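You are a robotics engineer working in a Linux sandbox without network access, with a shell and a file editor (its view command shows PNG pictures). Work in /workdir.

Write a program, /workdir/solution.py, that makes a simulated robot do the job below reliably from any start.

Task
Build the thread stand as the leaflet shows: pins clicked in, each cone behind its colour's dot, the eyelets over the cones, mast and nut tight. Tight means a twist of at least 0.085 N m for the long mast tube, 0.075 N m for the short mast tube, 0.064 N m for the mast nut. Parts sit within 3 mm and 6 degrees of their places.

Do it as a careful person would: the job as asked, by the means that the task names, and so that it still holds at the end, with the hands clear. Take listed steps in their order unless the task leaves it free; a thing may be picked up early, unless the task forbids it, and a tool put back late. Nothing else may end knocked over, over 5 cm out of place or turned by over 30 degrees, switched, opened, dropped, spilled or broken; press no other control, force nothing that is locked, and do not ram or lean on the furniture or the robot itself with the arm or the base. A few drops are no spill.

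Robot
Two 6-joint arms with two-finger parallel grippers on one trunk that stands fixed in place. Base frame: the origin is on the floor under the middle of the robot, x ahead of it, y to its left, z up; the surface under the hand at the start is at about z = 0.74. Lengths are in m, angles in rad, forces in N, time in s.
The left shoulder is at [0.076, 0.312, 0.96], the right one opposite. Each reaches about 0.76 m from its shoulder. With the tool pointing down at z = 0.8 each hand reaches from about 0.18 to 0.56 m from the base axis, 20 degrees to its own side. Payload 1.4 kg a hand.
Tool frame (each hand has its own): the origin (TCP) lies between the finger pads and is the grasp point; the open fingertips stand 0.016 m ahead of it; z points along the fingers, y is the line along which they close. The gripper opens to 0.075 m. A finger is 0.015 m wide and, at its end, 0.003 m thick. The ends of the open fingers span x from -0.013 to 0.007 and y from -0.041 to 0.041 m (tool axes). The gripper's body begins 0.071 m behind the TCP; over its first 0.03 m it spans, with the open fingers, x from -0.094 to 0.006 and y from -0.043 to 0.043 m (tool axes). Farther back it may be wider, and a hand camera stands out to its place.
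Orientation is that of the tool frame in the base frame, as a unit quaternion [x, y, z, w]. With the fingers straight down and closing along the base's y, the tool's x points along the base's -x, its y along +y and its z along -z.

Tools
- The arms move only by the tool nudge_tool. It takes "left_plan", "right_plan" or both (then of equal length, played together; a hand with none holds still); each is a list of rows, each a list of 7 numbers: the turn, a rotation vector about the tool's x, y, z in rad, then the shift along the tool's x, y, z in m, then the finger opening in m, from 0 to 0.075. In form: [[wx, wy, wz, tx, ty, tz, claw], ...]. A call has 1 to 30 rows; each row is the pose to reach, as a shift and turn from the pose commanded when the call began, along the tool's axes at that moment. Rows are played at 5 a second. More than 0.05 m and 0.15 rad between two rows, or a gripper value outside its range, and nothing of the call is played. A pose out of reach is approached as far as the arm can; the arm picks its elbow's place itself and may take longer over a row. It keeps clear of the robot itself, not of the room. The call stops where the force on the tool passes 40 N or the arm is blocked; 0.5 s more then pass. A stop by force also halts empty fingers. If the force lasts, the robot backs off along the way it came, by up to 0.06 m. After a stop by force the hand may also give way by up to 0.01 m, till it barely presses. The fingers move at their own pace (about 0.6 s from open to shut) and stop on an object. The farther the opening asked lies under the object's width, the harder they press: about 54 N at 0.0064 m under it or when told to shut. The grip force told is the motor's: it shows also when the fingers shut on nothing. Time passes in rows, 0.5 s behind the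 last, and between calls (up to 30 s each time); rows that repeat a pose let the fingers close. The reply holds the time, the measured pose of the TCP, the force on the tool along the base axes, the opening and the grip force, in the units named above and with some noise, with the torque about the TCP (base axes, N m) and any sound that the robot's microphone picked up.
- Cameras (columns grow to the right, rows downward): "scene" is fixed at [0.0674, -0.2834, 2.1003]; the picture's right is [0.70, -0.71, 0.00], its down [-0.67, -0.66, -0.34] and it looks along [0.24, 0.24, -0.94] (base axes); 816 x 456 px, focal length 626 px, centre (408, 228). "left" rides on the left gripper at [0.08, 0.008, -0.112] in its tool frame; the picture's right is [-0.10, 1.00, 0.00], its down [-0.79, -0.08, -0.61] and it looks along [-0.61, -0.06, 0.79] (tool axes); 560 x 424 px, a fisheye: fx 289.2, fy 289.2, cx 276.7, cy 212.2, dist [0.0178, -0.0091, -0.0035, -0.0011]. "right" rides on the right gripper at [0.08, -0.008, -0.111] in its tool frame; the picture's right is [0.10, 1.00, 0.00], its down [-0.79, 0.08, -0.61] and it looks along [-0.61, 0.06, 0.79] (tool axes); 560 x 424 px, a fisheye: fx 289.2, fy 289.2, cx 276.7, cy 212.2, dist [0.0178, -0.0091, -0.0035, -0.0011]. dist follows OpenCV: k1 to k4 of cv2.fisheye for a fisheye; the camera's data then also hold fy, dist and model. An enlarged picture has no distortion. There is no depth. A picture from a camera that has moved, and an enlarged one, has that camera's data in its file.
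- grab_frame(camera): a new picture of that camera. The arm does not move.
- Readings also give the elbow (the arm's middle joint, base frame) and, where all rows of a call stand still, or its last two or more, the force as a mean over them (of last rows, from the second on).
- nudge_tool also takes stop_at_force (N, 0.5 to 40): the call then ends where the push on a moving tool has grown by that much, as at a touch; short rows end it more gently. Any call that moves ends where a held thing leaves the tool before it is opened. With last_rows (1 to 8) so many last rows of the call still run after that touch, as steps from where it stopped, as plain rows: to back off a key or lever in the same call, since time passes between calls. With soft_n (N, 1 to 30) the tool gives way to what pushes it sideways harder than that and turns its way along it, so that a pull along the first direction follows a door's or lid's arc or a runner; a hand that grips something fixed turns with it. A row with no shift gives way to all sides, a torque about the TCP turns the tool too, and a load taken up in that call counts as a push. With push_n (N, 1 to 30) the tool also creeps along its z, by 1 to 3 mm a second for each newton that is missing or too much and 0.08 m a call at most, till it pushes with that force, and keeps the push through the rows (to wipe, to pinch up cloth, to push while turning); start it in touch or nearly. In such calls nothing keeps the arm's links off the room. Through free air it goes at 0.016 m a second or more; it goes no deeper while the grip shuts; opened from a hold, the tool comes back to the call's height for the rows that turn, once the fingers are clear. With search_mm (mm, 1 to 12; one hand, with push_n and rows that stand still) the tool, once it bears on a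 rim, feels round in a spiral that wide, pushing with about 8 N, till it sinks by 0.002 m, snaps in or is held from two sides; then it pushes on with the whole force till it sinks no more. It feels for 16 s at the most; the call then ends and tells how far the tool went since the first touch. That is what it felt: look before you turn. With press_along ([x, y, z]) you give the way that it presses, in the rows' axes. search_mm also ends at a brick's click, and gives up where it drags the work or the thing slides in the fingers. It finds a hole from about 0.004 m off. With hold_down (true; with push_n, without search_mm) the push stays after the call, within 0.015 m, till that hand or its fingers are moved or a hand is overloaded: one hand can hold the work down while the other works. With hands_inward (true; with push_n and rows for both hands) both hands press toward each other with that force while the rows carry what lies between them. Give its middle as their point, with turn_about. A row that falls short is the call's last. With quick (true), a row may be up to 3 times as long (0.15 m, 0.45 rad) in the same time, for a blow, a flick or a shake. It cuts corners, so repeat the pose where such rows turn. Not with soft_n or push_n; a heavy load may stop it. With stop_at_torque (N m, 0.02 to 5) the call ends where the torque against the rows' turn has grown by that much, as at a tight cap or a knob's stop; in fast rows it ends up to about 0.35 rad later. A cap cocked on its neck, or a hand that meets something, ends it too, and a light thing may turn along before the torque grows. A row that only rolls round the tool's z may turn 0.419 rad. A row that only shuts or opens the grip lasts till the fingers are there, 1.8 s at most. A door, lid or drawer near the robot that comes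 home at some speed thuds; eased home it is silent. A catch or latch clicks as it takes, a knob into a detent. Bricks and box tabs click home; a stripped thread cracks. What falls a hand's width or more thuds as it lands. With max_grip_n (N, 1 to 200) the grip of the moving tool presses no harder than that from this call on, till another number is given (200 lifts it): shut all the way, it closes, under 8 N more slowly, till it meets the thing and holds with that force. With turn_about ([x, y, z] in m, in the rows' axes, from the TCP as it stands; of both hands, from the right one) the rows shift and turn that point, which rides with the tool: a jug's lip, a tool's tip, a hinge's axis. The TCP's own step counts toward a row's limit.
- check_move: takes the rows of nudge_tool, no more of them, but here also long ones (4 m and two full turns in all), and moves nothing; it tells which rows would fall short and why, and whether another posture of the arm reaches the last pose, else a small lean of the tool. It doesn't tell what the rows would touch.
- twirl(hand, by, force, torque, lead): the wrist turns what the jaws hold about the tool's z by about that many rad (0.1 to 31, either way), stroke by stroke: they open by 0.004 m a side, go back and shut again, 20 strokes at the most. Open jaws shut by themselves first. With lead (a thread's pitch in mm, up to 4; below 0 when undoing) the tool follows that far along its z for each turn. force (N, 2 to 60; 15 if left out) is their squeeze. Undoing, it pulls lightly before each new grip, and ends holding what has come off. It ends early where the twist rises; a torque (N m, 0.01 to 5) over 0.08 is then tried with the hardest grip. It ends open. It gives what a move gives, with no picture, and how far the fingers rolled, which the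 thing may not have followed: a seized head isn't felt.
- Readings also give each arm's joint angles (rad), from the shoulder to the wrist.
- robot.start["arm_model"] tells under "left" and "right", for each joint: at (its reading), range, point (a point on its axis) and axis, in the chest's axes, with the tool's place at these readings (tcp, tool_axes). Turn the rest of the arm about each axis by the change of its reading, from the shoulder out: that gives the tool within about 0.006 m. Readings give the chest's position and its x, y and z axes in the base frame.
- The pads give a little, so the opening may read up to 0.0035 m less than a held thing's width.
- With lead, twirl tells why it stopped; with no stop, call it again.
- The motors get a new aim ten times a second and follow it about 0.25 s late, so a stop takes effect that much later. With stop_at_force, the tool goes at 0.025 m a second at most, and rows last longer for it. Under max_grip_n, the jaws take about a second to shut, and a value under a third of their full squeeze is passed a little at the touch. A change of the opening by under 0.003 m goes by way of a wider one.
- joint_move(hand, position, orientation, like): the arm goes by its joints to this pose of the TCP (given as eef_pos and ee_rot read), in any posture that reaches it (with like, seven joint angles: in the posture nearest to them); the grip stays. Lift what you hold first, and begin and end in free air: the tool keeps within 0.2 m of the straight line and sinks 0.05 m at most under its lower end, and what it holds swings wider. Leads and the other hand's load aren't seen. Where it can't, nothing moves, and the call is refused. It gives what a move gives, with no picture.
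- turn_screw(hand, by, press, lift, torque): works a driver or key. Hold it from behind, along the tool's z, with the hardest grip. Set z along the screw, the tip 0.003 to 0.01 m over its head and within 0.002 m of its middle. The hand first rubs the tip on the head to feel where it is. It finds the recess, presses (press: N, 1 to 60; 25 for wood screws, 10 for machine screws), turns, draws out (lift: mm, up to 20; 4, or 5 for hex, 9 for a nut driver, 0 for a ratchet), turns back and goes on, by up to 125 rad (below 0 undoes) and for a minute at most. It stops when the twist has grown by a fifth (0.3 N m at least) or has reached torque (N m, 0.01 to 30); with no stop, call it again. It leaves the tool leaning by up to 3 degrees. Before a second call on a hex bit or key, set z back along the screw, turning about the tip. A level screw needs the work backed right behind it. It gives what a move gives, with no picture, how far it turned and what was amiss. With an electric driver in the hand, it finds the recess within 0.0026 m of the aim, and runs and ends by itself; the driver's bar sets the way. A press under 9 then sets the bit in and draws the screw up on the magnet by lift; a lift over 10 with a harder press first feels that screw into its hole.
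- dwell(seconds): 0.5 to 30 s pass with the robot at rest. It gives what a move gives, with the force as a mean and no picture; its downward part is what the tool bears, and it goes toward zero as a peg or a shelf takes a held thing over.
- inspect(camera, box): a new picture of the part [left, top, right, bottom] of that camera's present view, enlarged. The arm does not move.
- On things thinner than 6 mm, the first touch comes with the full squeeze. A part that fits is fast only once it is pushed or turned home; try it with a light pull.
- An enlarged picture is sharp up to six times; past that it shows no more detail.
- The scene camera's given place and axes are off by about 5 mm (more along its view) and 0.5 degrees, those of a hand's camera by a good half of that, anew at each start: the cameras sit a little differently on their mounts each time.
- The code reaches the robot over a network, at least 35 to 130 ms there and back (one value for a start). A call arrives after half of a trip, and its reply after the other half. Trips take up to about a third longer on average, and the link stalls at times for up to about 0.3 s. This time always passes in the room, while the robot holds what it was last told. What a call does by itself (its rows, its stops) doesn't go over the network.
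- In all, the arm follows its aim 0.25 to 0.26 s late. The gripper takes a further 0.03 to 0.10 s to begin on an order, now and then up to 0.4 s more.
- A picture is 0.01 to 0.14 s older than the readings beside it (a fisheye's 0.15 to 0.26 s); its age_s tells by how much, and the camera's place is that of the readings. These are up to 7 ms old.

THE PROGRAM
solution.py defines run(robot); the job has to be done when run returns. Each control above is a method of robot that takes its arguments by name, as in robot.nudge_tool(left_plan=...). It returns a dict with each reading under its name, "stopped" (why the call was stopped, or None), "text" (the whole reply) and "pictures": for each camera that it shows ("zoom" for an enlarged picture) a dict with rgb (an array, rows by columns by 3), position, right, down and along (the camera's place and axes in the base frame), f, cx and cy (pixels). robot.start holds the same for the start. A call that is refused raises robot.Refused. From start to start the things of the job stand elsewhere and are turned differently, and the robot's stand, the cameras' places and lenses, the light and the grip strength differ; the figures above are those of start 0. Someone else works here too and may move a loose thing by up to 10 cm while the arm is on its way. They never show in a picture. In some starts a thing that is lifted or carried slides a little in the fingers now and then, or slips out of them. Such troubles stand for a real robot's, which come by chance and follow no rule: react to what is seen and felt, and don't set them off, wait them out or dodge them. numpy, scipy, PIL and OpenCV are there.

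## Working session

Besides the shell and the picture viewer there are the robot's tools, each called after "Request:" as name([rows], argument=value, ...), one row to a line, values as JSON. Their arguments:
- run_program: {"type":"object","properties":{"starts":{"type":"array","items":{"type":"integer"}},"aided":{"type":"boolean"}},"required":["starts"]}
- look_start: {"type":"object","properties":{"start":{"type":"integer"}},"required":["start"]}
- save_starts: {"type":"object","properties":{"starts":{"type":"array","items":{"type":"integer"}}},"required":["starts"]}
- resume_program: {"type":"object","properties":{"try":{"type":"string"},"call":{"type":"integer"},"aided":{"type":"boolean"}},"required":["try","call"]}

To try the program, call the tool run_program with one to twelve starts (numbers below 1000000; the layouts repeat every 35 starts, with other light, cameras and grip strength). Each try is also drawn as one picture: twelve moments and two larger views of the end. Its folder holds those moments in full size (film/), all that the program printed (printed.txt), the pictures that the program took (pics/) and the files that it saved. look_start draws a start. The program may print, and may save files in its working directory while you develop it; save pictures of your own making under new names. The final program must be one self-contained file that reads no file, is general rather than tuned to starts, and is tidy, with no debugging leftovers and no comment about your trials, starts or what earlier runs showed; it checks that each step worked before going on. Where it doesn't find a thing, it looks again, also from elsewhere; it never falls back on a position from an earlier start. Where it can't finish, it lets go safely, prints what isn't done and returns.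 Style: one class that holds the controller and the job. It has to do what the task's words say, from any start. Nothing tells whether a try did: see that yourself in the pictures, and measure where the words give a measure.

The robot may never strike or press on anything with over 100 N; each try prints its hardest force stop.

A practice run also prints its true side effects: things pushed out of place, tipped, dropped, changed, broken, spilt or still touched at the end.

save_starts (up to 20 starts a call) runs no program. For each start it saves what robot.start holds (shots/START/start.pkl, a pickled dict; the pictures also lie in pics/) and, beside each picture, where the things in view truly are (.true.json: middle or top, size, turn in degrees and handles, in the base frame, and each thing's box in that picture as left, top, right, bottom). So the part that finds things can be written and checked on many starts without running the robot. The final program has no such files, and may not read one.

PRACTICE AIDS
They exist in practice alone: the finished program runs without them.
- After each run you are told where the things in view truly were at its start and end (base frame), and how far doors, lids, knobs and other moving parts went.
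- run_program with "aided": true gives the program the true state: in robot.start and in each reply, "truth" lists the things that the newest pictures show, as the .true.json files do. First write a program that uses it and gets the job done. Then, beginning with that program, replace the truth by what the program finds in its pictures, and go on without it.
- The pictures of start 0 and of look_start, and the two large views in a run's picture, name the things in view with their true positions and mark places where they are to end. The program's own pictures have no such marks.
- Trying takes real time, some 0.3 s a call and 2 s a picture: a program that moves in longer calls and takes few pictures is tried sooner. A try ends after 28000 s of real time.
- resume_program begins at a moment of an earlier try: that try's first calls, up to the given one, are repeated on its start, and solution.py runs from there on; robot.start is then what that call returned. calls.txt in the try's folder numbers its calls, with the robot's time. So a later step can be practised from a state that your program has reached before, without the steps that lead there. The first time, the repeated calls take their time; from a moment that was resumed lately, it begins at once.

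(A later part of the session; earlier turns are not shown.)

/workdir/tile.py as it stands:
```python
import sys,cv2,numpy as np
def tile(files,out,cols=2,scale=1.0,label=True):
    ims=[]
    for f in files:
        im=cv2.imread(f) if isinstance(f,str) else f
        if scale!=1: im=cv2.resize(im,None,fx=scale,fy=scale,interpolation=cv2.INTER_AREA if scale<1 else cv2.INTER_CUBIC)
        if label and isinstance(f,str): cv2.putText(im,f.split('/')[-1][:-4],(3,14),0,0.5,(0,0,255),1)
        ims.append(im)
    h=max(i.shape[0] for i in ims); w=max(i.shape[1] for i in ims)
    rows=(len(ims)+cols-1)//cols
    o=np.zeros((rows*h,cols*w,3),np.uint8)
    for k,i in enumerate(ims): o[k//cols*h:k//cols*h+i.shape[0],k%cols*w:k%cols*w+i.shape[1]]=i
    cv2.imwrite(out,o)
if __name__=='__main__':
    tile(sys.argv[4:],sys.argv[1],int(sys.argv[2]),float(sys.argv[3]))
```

```bash
cd /workdir && cat src/d_finding.py src/n_plan.py
```

```text
# ---------------------------------------------------------------- finding parts in pictures

HUES = {'yellow': (0.22, -1.15), 'green': (-0.55, -0.48), 'red': (1.15, 0.0), 'blue': (-0.47, 0.36)}


def layer(view, name):
    """A map of a view: its lightness, its glints, the run of its edges, its dark things or those of a colour."""
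    if name not in view.maps:
        light = np.log(cv2.GaussianBlur(view.rgb, (0, 0), 0.7) + 12)
        hue = light[..., ::2] - light[..., 1:2]
        if name == 'light':
            value = light.mean(axis=2)
        elif name == 'glint':
            specks = cv2.morphologyEx(light.mean(axis=2), cv2.MORPH_TOPHAT, cv2.getStructuringElement(cv2.MORPH_ELLIPSE, (9, 9)))
            value = cv2.GaussianBlur(cv2.dilate(np.tanh(specks / 0.2), np.ones((3, 3), np.uint8)), (0, 0), 1.0)
        elif name == 'grain':
            down, right = np.gradient(light, axis=(0, 1))
            moments = np.stack([right ** 2 - down ** 2, 2 * right * down, right ** 2 + down ** 2], axis=2).mean(axis=3)
            moments = cv2.GaussianBlur(moments, (0, 0), 1.2)
            value = moments[..., :2] / (moments[..., 2:] + 0.012 ** 2)
        elif name == 'dark':
            value = -2 * light.max(axis=2) - 3 * np.maximum(np.linalg.norm(hue, axis=2) - 0.25, 0)
        else:
            share = hue @ [1, 1j] / complex(*HUES[name])
            value = np.clip(2.5 * (share.real - 1.5 * np.abs(share.imag)) - 0.5, 0, 1)
        view.maps[name] = np.float32(value)
    return view.maps[name]


def without(view, pieces, before=None):
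    """A view with some convex pieces, given by their corners, left out of what it shows; or only those before a point."""
    free, eye = np.ones_like(view.free), view.pose[:3, 3]
    for corners in pieces:
        corners = corners[(corners - eye) @ view.pose[:3, 2] > 0.01]
        if len(corners) > 2 and (before is None or np.linalg.norm((corners.mean(axis=0) - eye)[:2]) < np.linalg.norm((before - eye)[:2])):
            cv2.fillConvexPoly(free, cv2.convexHull(np.int32(np.rint(project(view, corners)))), 0)
    return Record(**{**vars(view), 'free': view.free * cv2.erode(free, np.ones((3, 3), np.uint8))})


def shown(view, points):
    """Whether a view shows these points near enough to tell anything about them."""
    sight = points - view.pose[:3, 3]
    free = sample(view.free, project(view, points).reshape(-1, 1, 2)).reshape(points.shape[:-1])
    return (free > 0.99) & (np.linalg.norm(sight, axis=-1) < 0.5) & (sight @ view.pose[:3, 2] > 0.04)


def nearest_views(views, point, most):
    return sorted((view for view in views if shown(view, point[None])[0]), key=lambda view: np.linalg.norm(view.pose[:3, 3] - point))[:most]


def pooled(views, points, measure):
    """The mean of a measure over the views that show each point. What only one view speaks for counts little."""
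    values, weights = np.zeros((2, len(views) + 1, len(points)))
    for k, view in enumerate(views):
        rows = np.flatnonzero(shown(view, points))
        if len(rows):
            values[k, rows], weights[k, rows] = measure(view, rows)
            weights[k] *= np.minimum(0.3 / np.linalg.norm(points - view.pose[:3, 3], axis=1), 1.5)
    weights[(values * weights).argmax(axis=0), np.arange(len(points))] *= 0.3
    return (values * weights).sum(axis=0) / (weights.sum(axis=0) + 0.3)


def circle(count, radius=1.0):
    angles = np.arange(count) * 2 * np.pi / count
    return radius * np.c_[np.cos(angles), np.sin(angles), 0 * angles]


def peaks(points, votes, spacing, least, most):
    """The numbers of the points with most votes, each some way off the ones before."""
    found, votes = [], votes.copy()
    while len(found) < most and votes.max(initial=0) > least:
        found.append(int(np.argmax(votes)))
        votes[np.linalg.norm((points - points[found[-1]])[:, :2], axis=1) < spacing] = 0
    return found


def blob_votes(views, name, points, inner, outer):
    """How much each point looks like the middle of a dark or coloured blob whose size lies between two radii."""
    def measure(view, rows):
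        middle = project(view, points[rows])[:, None]
        scale = view.f / np.linalg.norm(points[rows] - view.pose[:3, 3], axis=1)[:, None, None]
        within = sample(layer(view, name), middle + scale * circle(6, inner)[:, :2]).mean(axis=1)
        round_it = np.sort(sample(layer(view, name), middle + scale * circle(12, outer)[:, :2]), axis=1)[:, 7]
        return np.clip(within - round_it, 0, 1), 1
    return pooled(views, points, measure)


def rod_scores(shape, frames, views):
    """How well the two sides of a rod's shaft and the glint of its tip show, for each of many poses."""
    lines = carry(frames, np.linspace(0.017, shape.shaft[0] - 0.004, 7)[:, None] * UP)
    tips = carry(frames, (shape.height - 0.002) * UP)

    def sides(view, rows):
        pixels = project(view, lines[rows])
        run = pixels[:, -1] - pixels[:, 0]
        normal = unit(run[:, ::-1] * [1, -1])
        half = (shape.shaft[1] * view.f / np.linalg.norm(lines[rows] - view.pose[:3, 3], axis=2))[..., None] * normal[:, None]
        double = np.c_[normal[:, 0] ** 2 - normal[:, 1] ** 2, 2 * normal[:, 0] * normal[:, 1]][:, None]
        one, two = ((sample(layer(view, 'grain'), pixels + sign * half) * double).sum(axis=2) for sign in (1, -1))
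        free = sample(view.free, pixels)
        value = ((0.25 * (one + two) + 0.5 * np.minimum(one, two)) * free).sum(axis=1) / (free.sum(axis=1) + 1e-6)
        return np.maximum(value, 0), free.mean(axis=1) * np.minimum(np.linalg.norm(run, axis=1) / 30, 1)

    def tip(view, rows):
        return sample(layer(view, 'glint'), project(view, tips[rows, None]))[:, 0], 1

    return np.sqrt(pooled(views, lines[:, 3], sides) * pooled(views, tips, tip))


def silhouette_scores(shape, name, frames, views):
    """How well a round shape's silhouette parts something dark or coloured from the ground, for each of many poses."""
    corners = carry(frames, shape.hull)

    def measure(view, rows):
        pixels = project(view, corners[rows])
        hull = np.take_along_axis(pixels, (pixels @ circle(16)[:, :2].T).argmax(axis=1)[..., None], axis=1)
        sides = np.roll(hull, -1, axis=1) - hull
        rim = np.concatenate([hull + share * sides for share in (0.25, 0.75)], axis=1)
        outward = np.tile(unit(sides[..., ::-1] * [1, -1]), (1, 2, 1))
        step = np.clip(0.0018 * view.f / np.linalg.norm(corners[rows, 0] - view.pose[:3, 3], axis=1), 1.6, 4)[:, None, None]
        beyond, within, deep = (sample(layer(view, name), places) for places in (
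            rim + step * outward, rim - step * outward, 0.5 * (rim + pixels.mean(axis=1, keepdims=True))))
        lengths = np.tile(np.linalg.norm(sides, axis=2), (1, 2))
        weights = lengths * sample(view.free, rim + step * outward)
        value = 0.6 * np.tanh(1.5 * (within - beyond)) + 0.4 * np.tanh(1.5 * (deep - beyond))
        return (value * weights).sum(axis=1) / (weights.sum(axis=1) + 1e-6), weights.sum(axis=1) / lengths.sum(axis=1)
    return pooled(views, carry(frames, shape.middle), measure)


def bore_scores(shape, frames, views):
    """How well the dark bore shows in the end that faces the camera, for each of many poses."""
    def measure(view, rows):
        facing = (unit(view.pose[:3, 3] - frames[rows, :3, 3]) * frames[rows, :3, 2]).sum(axis=1)
        low, high = (np.vstack([circle(4, 0.4 * radius), circle(8, radius + 0.0014)]) + height * UP
                     for radius, height in zip(shape.bores, (0, shape.height)))
        points = np.where(facing[:, None, None] > 0, carry(frames[rows], high), carry(frames[rows], low))
        light = sample(layer(view, 'light'), project(view, points))
        return np.tanh((np.sort(light[:, 4:], axis=1)[:, :5].mean(axis=1) - light[:, :4].mean(axis=1)) / 0.25), facing ** 2
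    return pooled(views, carry(frames, shape.middle), measure)


def resting(shape, places, axes):
    """Poses of a round shape that touches the ground, its middle over some places and its axis along some ways."""
    places, axes = np.broadcast_arrays(places, unit(axes))
    across = unit(np.cross([0.01, 1, 0.013], axes))
    turns = np.stack([across, np.cross(axes, across), axes], axis=-1)
    frames = pose(places - turns @ shape.middle, turns)
    points = carry(frames, shape.cloud)
    return shifted(frames, (ground_at(points) - points[..., 2]).max(axis=-1)[..., None] * UP)


def improve(shape, score, place, axis, spread, lean):
    """Improves a resting pose by trying ever smaller changes of its place and of its axis."""
    random = np.random.default_rng(0)
    best = np.r_[place, axis]
    for size in (1, 0.6, 0.35, 0.2):
        tries = best + size * random.normal(size=(150, 6)) * [spread, spread, 0, lean, lean, lean]
        best = tries[np.argsort(score(resting(shape, tries[:, :3], tries[:, 3:])))[-6:]].mean(axis=0)
    frame = resting(shape, best[:3], best[3:])
    return Record(frame=frame, score=score(frame[None])[0])


def blob_pose(shape, name, views, place):
    """The pose of a dark or coloured round part near a place: upright, unless another pose fits clearly better."""
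    def score(frames):
        return 0.75 * silhouette_scores(shape, name, frames, views) + 0.25 * bore_scores(shape, frames, views)

    standing = improve(shape, score, place, UP, 0.006, 0)
    places = carry(standing.frame, shape.middle) + np.random.default_rng(0).normal(size=(40, 3)) * 0.004
    axes = np.vstack([circle(count, np.sin(tilt)) + np.cos(tilt) * UP
                      for tilt, count in ((0.3, 8), (0.55, 8), (np.pi / 2 + shape.taper, 20), (np.pi, 1))])
    scores = score(resting(shape, places, axes[:, None]).reshape(-1, 4, 4)).reshape(len(axes), -1)
    other = max((improve(shape, score, places[scores[k].argmax()], axes[k], 0.002, 0.1) for k in np.argsort(-scores.max(axis=1))[:3]),
                key=lambda one: one.score)
    if other.frame[2, 2] > np.cos(10 * DEG) and np.ptp(ground_at(carry(standing.frame, shape.hull))) == 0:
        return standing
    return other if other.score > standing.score + 0.03 else standing


def find_blobs(kind, name, views, cells, known, most):
    """The likeliest poses of cones of a colour, or of dark holders or nuts."""
    shape = SHAPES[kind]
    radius, points = shape.corners[:, 0].max(), cells + 0.4 * shape.height * UP
    votes = blob_votes([without(view, known) for view in views], name, points, 0.35 * radius, max(1.5 * radius, 0.6 * shape.height))
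    return [blob_pose(shape, name, [without(view, known, points[k]) for view in nearest_views(views, points[k], 8)], points[k])
            for k in peaks(points, votes, 1.8 * radius, 0.3, most)]


def find_rods(kind, views, cells, known, most):
    """The likeliest poses of standing pins or tubes."""
    shape, found = SHAPES[kind], []
    for k in peaks(cells, rod_scores(shape, pose(cells), [without(view, known) for view in views]), 0.012, 0.2, most):
        near = [without(view, known, cells[k]) for view in nearest_views(views, cells[k] + shape.middle, 8)]
        rod = improve(shape, lambda frames: rod_scores(shape, frames, near), cells[k], UP, 0.003, 0)
        fit = fit_shape(shape, rod.frame, [(view, []) for view in near], slides(0.0015, 0.0015, 0.001))
        found.append(Record(frame=fit.frame, score=np.sqrt(rod.score * fit.share)))
    return found


def find_arm(views, cells, known):
    """The likeliest poses of the guide arm, from the colours of its eyelets and the outline of its bar."""
    views, points, found = [without(view, known) for view in views], cells[cells[:, 2] < 0] + 0.015 * UP, []
    spots_of = [points[peaks(points, blob_votes(views, colour, points, 0.004, 0.012), 0.02, 0.05, 4)] for colour in COLOURS]
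    for a, b in itertools.combinations(range(4), 2):
        for one, two in itertools.product(spots_of[a], spots_of[b]):
            scale = complex(*(two - one)[:2]) / complex(*(EYELETS[b] - EYELETS[a])[:2])
            turn = about(2, np.angle(scale))
            frame = pose((one + two - turn @ (EYELETS[a] + EYELETS[b])) / 2, turn)
            if abs(abs(scale) - 1) < 0.1 and all(max(np.divide(apart(frame, old.frame), (0.008, 0.1))) > 1 for old in found):
                fit = fit_shape(SHAPES['arm'], frame, [(view, []) for view in nearest_views(views, frame[:3, 3], 5)],
                                slides(0.003, 0.003, 0.005) + tilts(0, 0, 0.04))
                found.append(Record(frame=fit.frame, score=fit.share))
    return found


def find_leaflet(views):
    """The pose of the leaflet's lower edge, from the line of shadow under it; None where that does not show."""
    xs, ys = np.arange(0.1, 0.3, 0.002), np.arange(-0.42, 0.42, 0.004)
    points = np.stack(np.meshgrid(xs, ys, [TABLE]), axis=-1).reshape(-1, 3)

    def measure(view, rows):
        light = sample(layer(view, 'light'), project(view, points[rows, None] + np.outer([0, -0.009, 0.006], [1, 0, 0])))
        return np.clip((light[:, 1:].min(axis=1) - light[:, 0]) / 0.06, 0, 1), 1

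    shadow = np.float32(pooled(views, points, measure)).reshape(len(ys), len(xs))
    x, y, turn = np.mgrid[0.13:0.23:0.003, -0.16:0.16:0.008, -0.3:0.3:0.015].reshape(3, -1)
    frames = pose(np.c_[x, y, np.full(len(x), TABLE)], about(2, turn))
    edges = (carry(frames, np.outer(np.linspace(-0.21, 0.21, 50), [0, 1, 0]))[..., :2] - [xs[0], ys[0]]) / [0.002, 0.004]
    scores = np.concatenate([sample(shadow, some).mean(axis=1) for some in np.array_split(edges, 4)])
    return frames[scores.argmax()] if scores.max() > 0.25 else None

    # ------------------------------------------------------------ choosing grips

    def efforts(self, side, part, tools, rise, twist=None):
        """How tight it gets, at the joints' limits and near other things, to come to tool poses along the fingers or
        from above, and to twist there about a point. Infinite where it cannot be done, or where the same row holds a better pose."""
        paths = [tools, tools @ pose(-STAND_OFF * UP), shifted(tools, rise * UP), tools @ pose(-STAND_OFF / 2 * UP), shifted(tools, rise / 2 * UP)]
        paths = np.stack(paths + [swung(tools, twist, -angle) for angle in (0.4, 0.8) if twist is not None], axis=-3)
        room, askew = self.joints_for(side, paths)[1].min(axis=-1), np.abs(tools[..., 2, 1])
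        across = np.logaddexp(0, 10 * (0.05 - SIGN[side] * carry(tools, -0.2 * UP)[..., 1]))
        least = np.where((room > 0.03) & (askew < 0.35), 0.05 / np.clip(room, 0.03, 0.5) + askew + 0.3 * across, np.inf)
        around, efforts = self.surroundings(side, [part], alone=True), np.full(room.shape, np.inf)
        rows, gap = np.arange(len(least)), HANDLING[part.kind].opening
        for best in np.argsort(least, axis=1).T:
            worth = least[rows, best] + 0.6 < (np.inf if part.kind == 'arm' else efforts.min(axis=1))
            row, column, clear = rows[worth], best[worth], np.full(worth.sum(), 0.02)
            for step in range(paths.shape[2]):
                if (clear > 0.003).any():
                    live = clear > 0.003
                    clear[live] = np.minimum(clear[live], self.clearance(side, paths[row[live], column[live], step], gap, around))
            efforts[row, column] = np.where(clear > 0.003, least[row, column] + 0.008 / clear.clip(0.003), np.inf)
        return efforts

    def seat_efforts(self, side, part, errand, grasps):
        """The efforts of bringing a part to its seat with each of some grasps, and how far above the seat to let go."""
        handling, seat = HANDLING[part.kind], self.plate @ errand.seat
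        efforts = np.array([40 * early + self.efforts(side, part, shifted(seat, early * UP) @ grasps, errand.depth + HOVER - early,
                                                      seat[:3, 3] if handling.thread else None) for early in handling.early])
        return efforts.min(axis=0), handling.early[efforts.argmin(axis=0)]

    def pick_efforts(self, part, frame):
        """For each hand and each grasp: the tool's pose and the effort of taking a part up from a pose, or of putting it there."""
        tools = (frame if part.kind == 'arm' else levelled(frame)) @ HANDLING[part.kind].grasps
        return tools, np.array([self.efforts(side, part, tools, LIFT) for side in SIDES])

    def best_pick(self, part, picks, then):
        """The hand and the grasp that best serve both to take a part up and for what follows."""
        (tools, efforts), handling = picks, HANDLING[part.kind]
        total = efforts + (then if part.kind == 'arm' else then.min(axis=-1, keepdims=True)) + handling.costs
        hand, *k = np.unravel_index(total.argmin(), total.shape)
        return Record(part=part, side=SIDES[hand], tool=tools[tuple(k)], grasp=handling.grasps[tuple(k)], effort=total.min(), stage=None)

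    def resting_places(self, part):
        """Poses in which a part can be put down on free, level ground."""
        shape, cells = SHAPES[part.kind], table_cells(0.015)
        things = np.vstack([carry(frame, other.cloud) for other, frame in self.known([part])] + self.fixtures)
        room = np.minimum(cdist(cells[:, :2], things[:, :2]).min(axis=1), np.minimum(cells[:, 0] + 0.19, 0.1 - cells[:, 0]))
        votes = (np.minimum(room, 0.07) - 0.08 * np.abs(cells[:, 1])) * (room > 0.025)
        axes = [UP] * HANDLING[part.kind].stands + list(circle(8, np.cos(shape.taper)) - np.sin(shape.taper) * UP if part.kind != 'arm' else ())
        for axis, k in itertools.product(axes, peaks(cells, votes, 0.07, 0, 7)):
            frame = resting(shape, cells[k], axis)
            if cdist(carry(frame, shape.cloud)[:, :2], things[:, :2]).min() > 0.012:
                yield frame

    def plan(self, parts, errand):
        """Which of some like parts to take and how; where no grasp serves for both ends, also where to put it down between."""
        handling = HANDLING[parts[0].kind]
        seating = np.array([self.seat_efforts(side, parts[0], errand, handling.grasps)[0] for side in SIDES])
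        picks = [self.pick_efforts(part, part.frame) for part in parts]
        best = min((self.best_pick(part, pick, seating) for part, pick in zip(parts, picks)), key=lambda plan: plan.effort)
        if best.effort == np.inf:
            for count, stage in enumerate(self.resting_places(parts[0])):
                staging = self.pick_efforts(parts[0], stage)
                plan = self.best_pick(parts[0], picks[0], staging[1])
                plan.effort += self.best_pick(parts[0], staging, seating).effort
                if plan.effort < best.effort:
                    best, plan.stage = plan, stage
                if best.effort < 4 + 0.3 * count:
                    break
        if best.effort == np.inf:
            raise RuntimeError('no grip reaches the %s and its seat' % parts[0].kind)
        return best

    def plan_strokes(self, part):
        """The hand, and its poses about a threaded part's axis, for the longest strokes that there is room for."""
        handling, headings, best = HANDLING[part.kind], np.arange(180, -181, -7.5) * DEG, Record(merit=0)
        height, ahead = handling.hold
        for side, lean in itertools.product(SIDES, np.array([45, 35, 25, 52]) * DEG):
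            around = self.surroundings(side, [part], alone=True)
            grasps = pose((height + 0.0005) * UP, leaning(headings, lean)) @ pose(-ahead * UP)
            tools = pose(self.frame_of(part)[:3, 3]) @ np.array([grasps, grasps @ pose(-0.035 * UP)])
            room = self.joints_for(side, tools)[1]
            room = np.minimum(room.clip(max=0.15), 14 * self.clearance(side, tools.reshape(-1, 4, 4), handling.opening, around).reshape(2, -1))
            for first, last in itertools.combinations(np.flatnonzero(room.min(axis=0) > 0.04), 2):
                least = room[0, first:last + 1].min()
                merit = headings[first] - headings[last] + 5 * least - 0.6 * abs(lean - 45 * DEG) - 0.1 * SIGN[side] * (headings[first] + headings[last])
                if least > 0.04 and 5 < last - first < 18 and merit > best.merit:
                    best = Record(merit=merit, side=side, grasps=grasps[first:last + 1])
        if not best.merit:
            raise RuntimeError('there is no room to turn the %s' % part.kind)
        return best
```

```bash
cd /workdir && cat dev.py fake.py solution.py /tmp/p.py /tmp/d.py
```

```text
import pickle,time,sys,traceback
import numpy as np
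from core import *
import core
np.set_printoptions(precision=4,suppress=True,linewidth=200)
KIND={'cone holder':'holder','overlock cone':'cone','thread guide arm':'arm','spool pin':'pin','long mast tube':'long tube','short mast tube':'short tube','mast nut':'nut'}
def mm(v): return np.round(np.asarray(v)*1000,1)
def slim(v):
    d={k:x for k,x in v.__dict__.items() if k not in('maps',)}; d['rgb']=d['rgb'].astype(np.uint8)
    if 'free' in d: d['free']=d['free'].astype(np.uint8)
    return d
def logged(cls):
    class Dev(cls):
        def __init__(s,robot,resume=None):
            s.log=[]; s.shots=[]; s.calls=0; s.truth=[]
            if resume:
                s.__dict__.update(pickle.load(open('/workdir/runs/'+resume+'.pkl','rb'))); s.robot=robot
                if 'left_eef_pos' in robot.start: s.reply=robot.start
            else: super().__init__(robot); s.start0={k:v for k,v in robot.start.items()}
        def call(s,name,**a):
            r=super().call(name,**a); s.calls+=1; s.log.append((name,a,{k:v for k,v in r.items() if k!='pictures'}))
            if r.get('truth'): s.truth=r['truth']
            if r.get('stopped') and 'torque grew' not in r['stopped']: print('   !! call',s.calls,'t',r.get('t'),r['stopped'][:200])
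            for l in r['text'].split('\n'):
                if 'out of reach' in l: print('   !! call',s.calls,l[:220])
            if r.get('heard'): print('   heard',r['heard'],'call',s.calls)
            return r
        def take(s,side,box=None):
            v=super().take(side,box); v.n=s.calls; v.truth=s.truth; s.shots.append(v); return v
        def checkpoint(s,name):
            pickle.dump({k:v for k,v in s.__dict__.items() if k not in('robot','log','shots')},open(name+'.pkl','wb')); print('CHECKPOINT',name,'call',s.calls,'t',s.reply['t'])
        def dump(s):
            pickle.dump(dict(start=s.start0,log=s.log,views=[slim(v) for v in s.shots],parts=s.parts,arms={k:{a:b for a,b in v.__dict__.items() if a not in('lens','masks')} for k,v in s.arms.items()}),open('log.pkl','wb'))
    return Dev
def session(robot,fn,resume=None):
    b=logged(ThreadStandBuilder)(robot,resume)
    f=open('out.txt','w',buffering=1); sys.stdout=f
    try: fn(b)
    except Exception: traceback.print_exc(file=f)
    finally: b.dump(); f.close(); sys.stdout=sys.__stdout__
# offline stand-in for planning checks: perfect arms, synthetic marks
from dev import *
import cam
def layout(s):
    T=cam.truth(s); lt=[t for t in T if t['name']=='long mast tube'][0]
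    return T,np.array([lt['centre'][0]-0.045,lt['centre'][1]+0.18,0.769])
class Fake(ThreadStandBuilder):
    def __init__(s,n):
        st=pickle.load(open(f'/workdir/shots/{n}/start.pkl','rb')); super().__init__(Record(start=st)); s.reply=dict(st); s.T,s.O=layout(n); s.t=0; s.pics=0
    def call(s,name,**a):
        if name=='nudge_tool':
            for side in SIDES:
                if side+'_plan' in a:
                    p=a[side+'_plan']; r=p[-1]; T=s.arms[side].aim@pose(r[3:6],spin(r[:3])); s.t+=0.5+0.2*len(p)
                    s.reply[side+'_eef_pos']=T[:3,3]; s.reply[side+'_ee_rot']=Rotation.from_matrix(T[:3,:3]).as_quat(); s.reply[side+'_finger_gap']=r[6]
            s.reply['stopped']=None; s.reply['text']=''
            return s.reply
    def take(s,side,box=None):
        arm=s.arms[side]; v=Record(**vars(arm.lens)); v.free=s.free_mask(side); v.side=side; v.gap=s.gap(side); v.q=backward(arm.links,s.read(side))[0]; s.pics+=1
        return s.place_view(v)
    def learn_from(s,v): s.arms[v.side].sightings.append(0); return s.place_view(v)
    def find_plate(s,side):
        old=core.plate_in; core.plate_in=lambda v,h:s.arms[side].root@pose(s.O)
        try: return super().find_plate(side)
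        finally: core.plate_in=old
LYING={6:None,7:None,17:None}
def stock(b,n,lie=None):
    "fills in the parts from the truth"
    b.first_views=[1]
    for s in SIDES: b.arms[s].root=pose(-b.O)
    b.leaflet=carry(pose([0.15,-0.02,TABLE]),LEAFLET/1000)
    for t in b.T:
        if t['name'] not in KIND: continue
        k=KIND[t['name']]; c=np.array(t['centre'])-b.O; col=None; sh=SHAPES[k]
        if k=='cone': col=[['green','red'],['blue','yellow']][int(c[0]>-0.098)][int(c[1]<-0.222)]
        p=[p for p in b.parts if p.kind==k and p.frame is None and p.colour==col][0]
        if t['tilt']>60: ax=np.r_[np.cos(lie),np.sin(lie),-0.12]
        elif t['tilt']>5:
            d=np.array([-1,0,0]) if c[0]<-0.185 else np.array([0,1,0]); ax=d*np.sin(t['tilt']*DEG)+UP*np.cos(t['tilt']*DEG)
        else: ax=UP
        F=resting(sh,c,ax) if k!='arm' else pose(c-sh.middle); p.frame=shifted(F,c-carry(F,sh.middle))
    for p in b.parts[1:]:
        for place in HANDLING[p.kind].rests: b.fixtures.append(carry(p.frame,[*place,0])*[1,1,0]+BOARD*UP+SHAPES['rest'].cloud)
import sys; sys.path.insert(0,'/workdir')
from dev import *
def job(b):
    b.first_survey()
    for s in SIDES:
        a=b.arms[s]; print(s,len(a.sightings),np.degrees(a.fit[:6]).round(1),mm(a.fit[6:12]),np.degrees(a.fit[12:15]).round(2),a.fit[15:],mm(a.eye_shifts).tolist())
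    print('views',len(b.first_views),'t',b.reply['t'])
def run(robot): session(robot,job)
import sys; sys.path.insert(0,'/workdir')
from fake import *
def errands():
    E=[('long tube',None,STUD,0.014),('short tube',None,STUD+0.115*UP,0.012)]
    E+=[('pin',None,h-0.011*UP,0.011) for h in HOLES[::-1]]+[('holder',None,h+0.003*UP,0.083) for h in HOLES[::-1]]
    E+=[('cone',c,h,0.086) for c,h in list(zip(COLOURS,HOLES))[::-1]]+[('arm',None,STUD+0.195*UP,0.024),('nut',None,STUD+0.209*UP,0.01)]
    return [Record(kind=k,colour=c,seat=pose(s),depth=d) for k,c,s,d in E]
def lean(G): return np.degrees(np.arccos(np.clip(-G[2,2],-1,1)))*(1 if G[2,0]<=1e-6 else -1)
if __name__=='__main__':
  for a in sys.argv[1:]:
    n,lie=(a.split(':')+[0])[:2]; n=int(n); b=Fake(n); stock(b,n,float(lie)*DEG); out=[]; t0=time.time()
    for e in errands():
        ps=[p for p in b.parts[1:] if p.kind==e.kind and p.colour==e.colour and p.seat is None]
        try:
            pl=b.plan(ps,e); s='%s:%s%.0f/%.1f'%(e.kind[:2],pl.side[0],lean(pl.grasp),pl.effort)
            if pl.stage is not None: s+='STAGE(%d,%d,%.1f)'%(*mm(pl.stage[:2,3]),pl.stage[2,2])
            p=pl.part
        except RuntimeError as x: s=e.kind[:2]+':FAIL'; p=ps[0]
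        p.seat=e.seat
        if HANDLING[e.kind].thread:
            try: st=b.plan_strokes(p); s+='[%s%.0f %.0f]'%(st.side[0],lean(st.grasps[0]),7.5*(len(st.grasps)-1))
            except RuntimeError: s+='[FAIL]'
        out.append(s)
    print(a,mm(b.O[:2]),'%.0fs'%(time.time()-t0),' '.join(out),flush=True)
import sys; sys.path.insert(0,'/tmp')
from p import *
def prep(n,upto,lie=0):
    b=Fake(n); stock(b,n,lie*DEG); E=errands()
    for e in E[:upto]:
        ps=[p for p in b.parts[1:] if p.kind==e.kind and p.colour==e.colour and p.seat is None]
        ps.sort(key=lambda p:(p.frame[2,2]<0.5, p.frame[0,3]<-0.16)); ps[0].seat=e.seat
    e=E[upto]; return b,e,[p for p in b.parts[1:] if p.kind==e.kind and p.colour==e.colour and p.seat is None]
def show(b,e,p):
    H=HANDLING[p.kind]; se=np.array([b.seat_efforts(s,p,e,H.grasps)[0] for s in SIDES]); pe=b.pick_efforts(p,p.frame)[1]
    print('   lean ',' '.join('%4.0f'%lean(g[0]) for g in H.grasps))
    for k,s in enumerate(SIDES):
        print(s[0],'pick  ',' '.join('%4.1f'%x for x in pe[k].min(axis=1))); print(s[0],'seat  ',' '.join('%4.1f'%x for x in se[k].min(axis=1)))
if __name__=='__main__':
  for n,u in ((34,14),(17,9),(22,9)):
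    b,e,ps=prep(n,u); print(n,mm(ps[0].frame[:3,3]),ps[0].frame[:3,2]); show(b,e,ps[0])
    print([ (mm(f[:2,3]).tolist(),round(f[2,2],1)) for f in b.resting_places(ps[0])][:9])
```

```bash
cd /workdir && grep -n "def " old_m_class.py exp.py && sed -n '/def anchor/,$p' old_m_class.py && cat an.py
```

```text
old_m_class.py:9:def true_frames(arm, q, fit):
old_m_class.py:16:def joint_errors(arm, q, fit):
old_m_class.py:25:def link_balls(arm, q):
old_m_class.py:38:    def __init__(self, robot):
old_m_class.py:53:    def call(self, name, **arguments):
old_m_class.py:59:    def read(self, side):
old_m_class.py:62:    def gap(self, side):
old_m_class.py:65:    def to_true(self, side, read):
old_m_class.py:69:    def joints_for(self, side, tool):
old_m_class.py:76:    def to_read(self, side, tool):
old_m_class.py:79:    def tool(self, side):
old_m_class.py:82:    def aim(self, side):
old_m_class.py:87:    def play(self, side, poses, opening=None, pace=1.0, **options):
old_m_class.py:110:    def jump(self, side, read):
old_m_class.py:115:    def settle(self, side, tool, within=0.0004, tries=4):
old_m_class.py:130:    def surroundings(self, side, skip=()):
old_m_class.py:141:    def frame_of(self, part):
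old_m_class.py:147:    def clearance(self, side, tools, gap, around, load=None):
old_m_class.py:166:    def travel(self, side, goal, opening=None):
old_m_class.py:178:        def poses(q):
old_m_class.py:181:        def leg(a, b, step):
old_m_class.py:186:        def free(a, b):
old_m_class.py:192:        def vias(end, count):
old_m_class.py:219:    def place_view(self, view):
old_m_class.py:224:    def take(self, side, box=None):
old_m_class.py:236:    def zoom(self, side, points, margin=12):
old_m_class.py:245:    def find_fingertips(self, view):
old_m_class.py:252:    def screens(self, view, skip=()):
old_m_class.py:259:    def viewpoint(self, side, points, skip=(), across=None, dips=(20, 32, 45), unlike=()):
old_m_class.py:284:    def anchor(self, view, part=None):
old_m_class.py:303:    def add_sighting(self, view, points, pixels):
old_m_class.py:312:    def refit(self, side):
old_m_class.py:319:        def misses(scaled):
old_m_class.py:328:    def line_up(self, side, mouth, target):
old_m_class.py:348:    def upright(self, frame, place):
old_m_class.py:353:    def lower(self, side, place, heights, **options):
exp.py:3:def gaze(b,side,cam,target):
exp.py:7:def calibrate(b,start):
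exp.py:25:def tr(b,kind,near=None):
exp.py:30:def st(b,side,tag=''):
exp.py:32:def extra(b):
exp.py:34:def part(b,kind,near=(0,0,0)): return min([p for p in b.parts if p.kind==kind],key=lambda p:np.linalg.norm(p.frame[:3,3]-near))
exp.py:35:def pick(b,side,p,h,hd,ln,op,lift=0.03,grip=200,deep=0.0):
exp.py:44:def down_in_tool(b,s): return (b.aim(s)[:3,:3].T@-UP).tolist()
exp.py:45:def search(b,s,push,mm_,n=3):
exp.py:49:def stroke(b,s,C,z,h0,h1,lean,grip,op,look=True,kind='long tube'):
exp.py:60:def park(b,s): sg=1 if s=='left' else -1; b.travel(s,b.to_true(s,pose([0.28,0.42*sg,0.99],leaning(0.3*sg,0.2))))
exp.py:61:def let_go(b,s,op,back=0.05):
exp.py:64:def strokes(b,s,C,z,h0,h1,lean,grip,op,kind,n,tq=0.12,deep=0.0,also=None):
    def anchor(self, view, part=None):
        """Corrects a view's pose, and the arm's errors with it, by a part that stands fast or by the plate's marks."""
        if part is None:
            free = ~blocked(self.screens(view), view.pose[:3, 3], MARKS + 0.001 * UP, 0.002).any(axis=1)
            marks, pixels = measure_marks(view, np.flatnonzero(free))
            points = MARKS[marks]
        else:
            shape = SHAPES[part.kind]
            screens = self.screens(view, [part])
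            sight = unit(carry(part.frame, shape.height * UP) - view.pose[:3, 3])
            level = unit(np.cross(sight, UP))
            fit = fit_shape(shape, part.frame, [(view, screens)], [[*0.002 * way, 0, 0, 0] for way in (level, np.cross(sight, level))])
            print('   anchor', view.side, part.kind, np.round((fit.frame[:3, 3] - part.frame[:3, 3]) * 1000, 1), round(fit.share, 2), round(fit.seen))
            points = carry(part.frame, [shape.height * UP] if fit.share > 0.4 else np.zeros((0, 3)))
            pixels = project(view, carry(fit.frame, [shape.height * UP]))
        if len(points):
            self.add_sighting(view, points, pixels)
        return len(points) > 0

    def add_sighting(self, view, points, pixels):
        """Fits the arm's errors anew, leaning most on these latest points of known place."""
        arm = self.arms[view.side]
        arm.sightings.append(Record(q=view.q, points=points, rays=local_rays(view, pixels)))
        self.refit(view.side)
        self.place_view(view)
        left_over = np.cross(rays(view, pixels), unit(points - view.pose[:3, 3])).mean(axis=0)
        view.pose[:3, :3] = spin(left_over) @ view.pose[:3, :3]

    def refit(self, side):
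        arm = self.arms[side]
        q = np.array([s.q for s in arm.sightings])
        owner = np.concatenate([[k] * len(s.points) for k, s in enumerate(arm.sightings)])
        points, seen = (np.vstack([getattr(s, name) for s in arm.sightings]) for name in ('points', 'rays'))
        spread = np.where(owner == len(q) - 1, 0.0005, 0.002)[:, None]

        def misses(scaled):
            cameras = true_frames(arm, q, scaled * FIT_SPREAD)[1][owner]
            due = unit(np.einsum('nij,ni->nj', cameras[:, :3, :3], points - cameras[:, :3, 3]))
            return np.r_[((due - seen) / spread).ravel(), scaled]

        arm.fit = least_squares(misses, arm.fit / FIT_SPREAD, max_nfev=8).x * FIT_SPREAD

    # ------------------------------------------------------------ handling

    def line_up(self, side, mouth, target):
        """Measures with both cameras how the held part stands to the mouth that it is to enter."""
        part, other = self.arms[side].held, OTHER[side]
        shape = SHAPES[part.kind]
        points = np.array([mouth, carry(self.frame_of(part), 0.004 * UP)])
        eye = (self.tool(side) @ self.arms[side].eye)[:3, 3]
        both = self.viewpoint(other, points, [part, target], across=eye)
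        shown = [*points, mouth - 0.02 * UP, carry(self.frame_of(part), min(shape.height, 0.05) * UP)]
        if target is None:
            shown.append(mouth - [0.036, 0, 0])
        views = [self.zoom(hand, shown, 25) for hand in (side, other)[:1 + both]]
        views = [view for view in views if self.anchor(view, target)]
        before = self.frame_of(part)
        fit = fit_shape(shape, before, [(view, self.screens(view, [part])) for view in views],
                        slides(0.002, 0.002, 0.0015) + tilts(1.5 * DEG, 1.5 * DEG))
        part.grip = inverse(self.tool(side)) @ fit.frame
        print('   line_up', len(views), np.round((fit.frame[:3, 3] - before[:3, 3]) * 1000, 1), 'at', np.round(fit.frame[:3, 3] * 1000, 1),
              'axis', np.round(fit.frame[:2, 2] / DEG, 1), round(fit.share, 2), round(fit.seen))
        return fit

    def upright(self, frame, place):
        """A part's frame set upright at a place, turned as little as that needs."""
        axis = np.cross(frame[:3, 2], UP)
        return pose(place, spin(unit(axis) * np.arctan2(np.linalg.norm(axis), frame[2, 2])) @ frame[:3, :3])

    def lower(self, side, place, heights, **options):
        """Lowers the held part's foot along the vertical through a place, making up for the drift of the soft joints."""
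        part = self.arms[side].held
        frame, drift = self.upright(self.frame_of(part), place), np.zeros(3)
        drift[:2] = (self.aim(side) @ part.grip - self.frame_of(part))[:2, 3]
        for height in heights:
            self.play(side, [shifted(frame, drift + height * UP) @ inverse(part.grip)] * 2, **options)
            miss = self.frame_of(part)[:3, 3] - place
            print('   lower', round(height * 1000, 1), np.round(miss * 1000, 1), self.reply[side + '_force'], self.reply['stopped'] or '')
            drift[:2] -= 0.6 * miss[:2]
        return miss
import sys; sys.path.insert(0,'/workdir')
from dev import *
from tile import tile
np.set_printoptions(precision=3,suppress=True,linewidth=200)
def loadrun(run):
    D=pickle.load(open(f'/workdir/runs/{run}/log.pkl','rb'))
    b=ThreadStandBuilder(Record(start=D['start']))
    for s in SIDES: b.arms[s].__dict__.update(D['arms'][s])
    V=[]
    for d in D['views']:
        v=Record(**d); v.rgb=v.rgb.astype(np.float32); V.append(v)
        v.maps={}; v.pose0=v.pose; b.place_view(v)
        if hasattr(v,'free'): v.free=v.free.astype(np.float32)*unhidden(v,v.pose,b.trunk(v.side))
    b.reply=[r for n,a,r in D['log'] if 'left_eef_pos' in r][-1]; b.saved=D['parts']
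    return b,V,D['log']
def bgr(a): return np.clip(a,0,255).astype(np.uint8)[:,:,::-1].copy()
def overlay(v,items,gain=0.8,scale=1):
    im=bgr(255*(v.rgb/255)**gain)
    if scale!=1: im=cv2.resize(im,None,fx=scale,fy=scale,interpolation=cv2.INTER_CUBIC)
    for kind,F in items:
        ln=outline(SHAPES[kind],F,v,[])
        for q in ln.pixels: cv2.circle(im,tuple(np.rint(((q+.5)*scale-.5)*16).astype(int)),10,(0,0,255),-1,cv2.LINE_AA,4)
    return im
def crop(v,items,centre,half=0.04,out=200):
    c=project(v,centre); h=half*v.f/np.linalg.norm(centre-v.pose[:3,3]); k=out/(2*h)
    M=np.array([[k,0,out/2-k*c[0]],[0,k,out/2-k*c[1]]]); im=bgr(cv2.warpAffine(255*(v.rgb/255)**0.7,M,(out,out),flags=cv2.INTER_CUBIC))
    for kind,F in items:
        for q in outline(SHAPES[kind],F,v,[]).pixels: cv2.circle(im,tuple(np.rint((M@[*q,1])*16).astype(int)),10,(0,0,255),-1,cv2.LINE_AA,4)
    return im
def sideview(v,origin,ex,ey,xr,yr,res,grid=0.01,gain=1):
    xs=np.arange(xr[0],xr[1],res); ys=np.arange(yr[1],yr[0],-res)
    P=np.array(origin)+xs[None,:,None]*np.array(ex)+ys[:,None,None]*np.array(ey)
    im=bgr(255*(np.maximum(sample(v.rgb,project(v,P)),0)/255)**(1/gain))
    ov=im.copy()
    for k in range(int(np.ceil(xr[0]/grid)),int(xr[1]/grid)+1):
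        x=int(round((k*grid-xr[0])/res)); cv2.line(ov,(x,0),(x,len(ys)),(0,255,255) if k else (0,0,255),1); cv2.putText(im,'%d'%round(k*grid*1000),(x+1,10),0,0.33,(255,0,255),1);cv2.putText(ov,'%d'%round(k*grid*1000),(x+1,10),0,0.33,(255,0,255),1)
    for k in range(int(np.ceil(yr[0]/grid)),int(yr[1]/grid)+1):
        y=int(round((yr[1]-k*grid)/res)); cv2.line(ov,(0,y),(len(xs),y),(0,255,255) if k else (0,0,255),1); cv2.putText(im,'%d'%round(k*grid*1000),(1,y-1),0,0.33,(255,0,255),1);cv2.putText(ov,'%d'%round(k*grid*1000),(1,y-1),0,0.33,(255,0,255),1)
    return cv2.addWeighted(im,0.7,ov,0.3,0)

def truth_of(run):
    import fake
    T,O=fake.layout(int(run.split('start')[1])%35); out=[]
    for t in T:
        if t['name'] in KIND:
            k=KIND[t['name']]; c=np.array(t['centre'])-O; col=None
            if k=='cone': col=[['green','red'],['blue','yellow']][int(c[0]>-0.098)][int(c[1]<-0.222)]
            out.append(Record(kind=k,centre=c,tilt=t['tilt'],yaw=t['yaw'],colour=col))
    return out
```

```bash
cd /workdir && cat exp.py; ls runs; ls shots | head -50 | tr '\n' ' '
```

```text
from dev import *
import json
def gaze(b,side,cam,target):
    d=unit(np.array(target)-cam); dep=np.arcsin(-d[2]); lean=np.pi/2-dep-18*DEG
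    R=leaning(np.arctan2(d[1],d[0]),lean)
    return pose(np.array(cam)-R@b.arms[side].mount[:3,3],R)
def calibrate(b,start):
    for side,sg in (('left',1),('right',-1)): b.jump(side,pose([0.28,0.42*sg,0.99],leaning(0.3*sg,0.2)))
    for side,sg in (('left',1),('right',-1)):
        b.jump(side,pose([0.34,0.08*sg,0.99],leaning(-0.3*sg,0.15)))
        v=b.take(side); b.find_fingertips(v); v.pose=v.told; P=plate_in(v,0.769)
        b.arms[side].root=inverse(P); b.place_view(v); i,p=match_marks(v); b.add_sighting(v,MARKS[i],p)
        for cam in [(-0.14,0.0,0.2),(-0.05,0.2,0.25),(-0.22,-0.1,0.2),(-0.16,0.2,0.2)]:
            T=gaze(b,side,np.array(cam)*[1,sg,1],[0,0,0])
            if b.joints_for(side,T)[1]<0.02: print('skip',cam); continue
            b.play(side,[T,T]); v=b.take(side); i,p=match_marks(v)
            if i: b.add_sighting(v,MARKS[i],p)
        print(side,np.degrees(b.arms[side].fit[:6]),mm(b.arms[side].fit[6:12]),mm(b.arms[side].eye[:3,3]-b.arms[side].mount[:3,3]))
        b.jump(side,pose([0.28,0.42*sg,0.99],leaning(0.3*sg,0.2)))
    import os; os.chdir('/workdir') if False else None
    import cam
    T=cam.truth(start); lt=[t for t in T if t['name']=='long mast tube'][0]
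    b.O=np.array([lt['centre'][0]-0.045,lt['centre'][1]+0.18,0.769])
    b.parts+=[Record(kind=KIND[t['name']],frame=true_frame(t,b.O)) for t in T if t['name'] in KIND]
def tr(b,kind,near=None):
    c=[t for t in b.truth if KIND.get(t['name'])==kind]
    if not c: return None
    t=min(c,key=lambda t:np.linalg.norm(np.array(t['centre'])-b.O-near)) if near is not None else c[0]
    return mm(np.array(t['centre'])-b.O-[0,0,SHAPES[kind].height/2]),t['yaw'],t['tilt']
def st(b,side,tag=''):
    r=b.reply; print(tag,'t',r['t'],'tool',mm(b.tool(side)[:3,3]),'aim',mm(b.aim(side)[:3,3]),'F',r[side+'_force'],'T',r[side+'_wrist_torque'],'gap',mm(b.gap(side)),r[side+'_finger_force'],r['stopped'] or '')
def extra(b):
    print('   >>',' | '.join(l for l in b.reply['text'].split('\n') if not l.startswith(('left_','right_','chest','t:')))[:500])
def part(b,kind,near=(0,0,0)): return min([p for p in b.parts if p.kind==kind],key=lambda p:np.linalg.norm(p.frame[:3,3]-near))
def pick(b,side,p,h,hd,ln,op,lift=0.03,grip=200,deep=0.0):
    G=p.frame@pose([0,0,h],leaning(hd*DEG,ln*DEG))@pose([0,0,-deep])
    pre=G@pose([0,0,-0.05])
    print('clear',mm(b.clearance(side,between(pre,G,[0,.5,1]),op,b.surroundings(side,[p]))),b.joints_for(side,G)[1])
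    b.travel(side,pre,op); b.take(side); b.settle(side,G); st(b,side,'at grasp')
    A=b.aim(side); b.play(side,[A]*3,0.0,max_grip_n=grip); st(b,side,'shut'); extra(b)
    p.grip=inverse(b.tool(side))@p.frame; b.arms[side].held=p
    b.play(side,between(A,shifted(A,[0,0,lift]),[.1,.3,.6,1,1])); st(b,side,'lifted'); extra(b); b.take(side)
    F=b.frame_of(p); print('model',mm(F[:3,3]),'truth',tr(b,p.kind,F[:3,3]))
def down_in_tool(b,s): return (b.aim(s)[:3,:3].T@-UP).tolist()
def search(b,s,push,mm_,n=3):
    arm=b.arms[s]
    r=b.call('nudge_tool',**{s+'_plan':[[0,0,0,0,0,0,arm.opening]]*n},push_n=push,search_mm=mm_,press_along=down_in_tool(b,s))
    arm.aim=b.read(s); st(b,s,'search'); extra(b)
def stroke(b,s,C,z,h0,h1,lean,grip,op,look=True,kind='long tube'):
    T=lambda h:pose([C[0],C[1],z],leaning(h*DEG,lean*DEG))
    n=int(abs(h1-h0)/8)+1
    b.play(s,[T(h0)]*2,0.0,max_grip_n=grip); g=b.reply[s+'_finger_force']
    b.play(s,[T(h) for h in np.linspace(h0,h1,n+1)[1:]]); st(b,s,'grip %.0f turned'%g)
    if 'sound' in b.reply['text'] or 'crack' in b.reply['text']: extra(b)
    ts=[]
    for _ in range(2): b.play(s,[T(h1)]); ts.append(b.reply[s+'_wrist_torque'][2])
    if look: b.take(s); print('   Tz',ts,'truth',tr(b,kind))
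    b.play(s,[T(h1)]*2+[T(h) for h in np.linspace(h1,h0,n+1)[1:]],op)

def park(b,s): sg=1 if s=='left' else -1; b.travel(s,b.to_true(s,pose([0.28,0.42*sg,0.99],leaning(0.3*sg,0.2))))
def let_go(b,s,op,back=0.05):
    p=b.arms[s].held; p.frame=b.frame_of(p); b.arms[s].held=None; A=b.aim(s); T=b.tool(s)
    b.play(s,[T,T],op); b.play(s,between(T,T@pose([0,0,-back]),[.3,.6,1]))
def strokes(b,s,C,z,h0,h1,lean,grip,op,kind,n,tq=0.12,deep=0.0,also=None):
    T=lambda h:pose([C[0],C[1],z],leaning(h*DEG,lean*DEG))@pose([0,0,-deep])
    head=lambda:np.degrees(np.arctan2(*b.aim(s)[[0,1],1]*[-1,1]))
    stops=0
    for k in range(n):
        h=head(); m=int(abs(h1-h)/8)+1
        ok=b.play(s,[T(x) for x in np.linspace(h,h1,m+1)[1:]],stop_at_torque=tq); st(b,s,'turned %.0f'%(h-head()))
        if not ok: extra(b); stops+=1
        b.play(s,[b.aim(s)]*2,op)
        if not ok: st(b,s,'   opened')
        if k%3==2 or not ok: b.take(s); print('   truth',tr(b,kind),tr(b,also) if also else '')
        if stops>=2: break
        h=head(); m=int(abs(h0-h)/8)+1
        b.play(s,[T(x) for x in np.linspace(h,h0,m+1)[1:]]+[T(h0)]); b.play(s,[T(h0)],0.0,max_grip_n=grip)
002_start1
004_start10
005_start0
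006_start12
006_start20
006_start4
007_start4
008_start0
009_start0
010_start0
011_start0
011_start4
012_start0
013_start0
014_start0
015_start0
016_start4
017_start4
018_start4
019_start38
019_start41
019_start42
019_start44
019_start50
019_start52
019_start58
019_start65
020_start38
020_start44
020_start50
020_start63
020_start77
020_start87
0 1 10 11 12 13 14 15 16 17 18 19 2 20 21 22 23 24 25 26 27 28 29 3 30 31 32 33 34 4 5 6 7 8 9 
```

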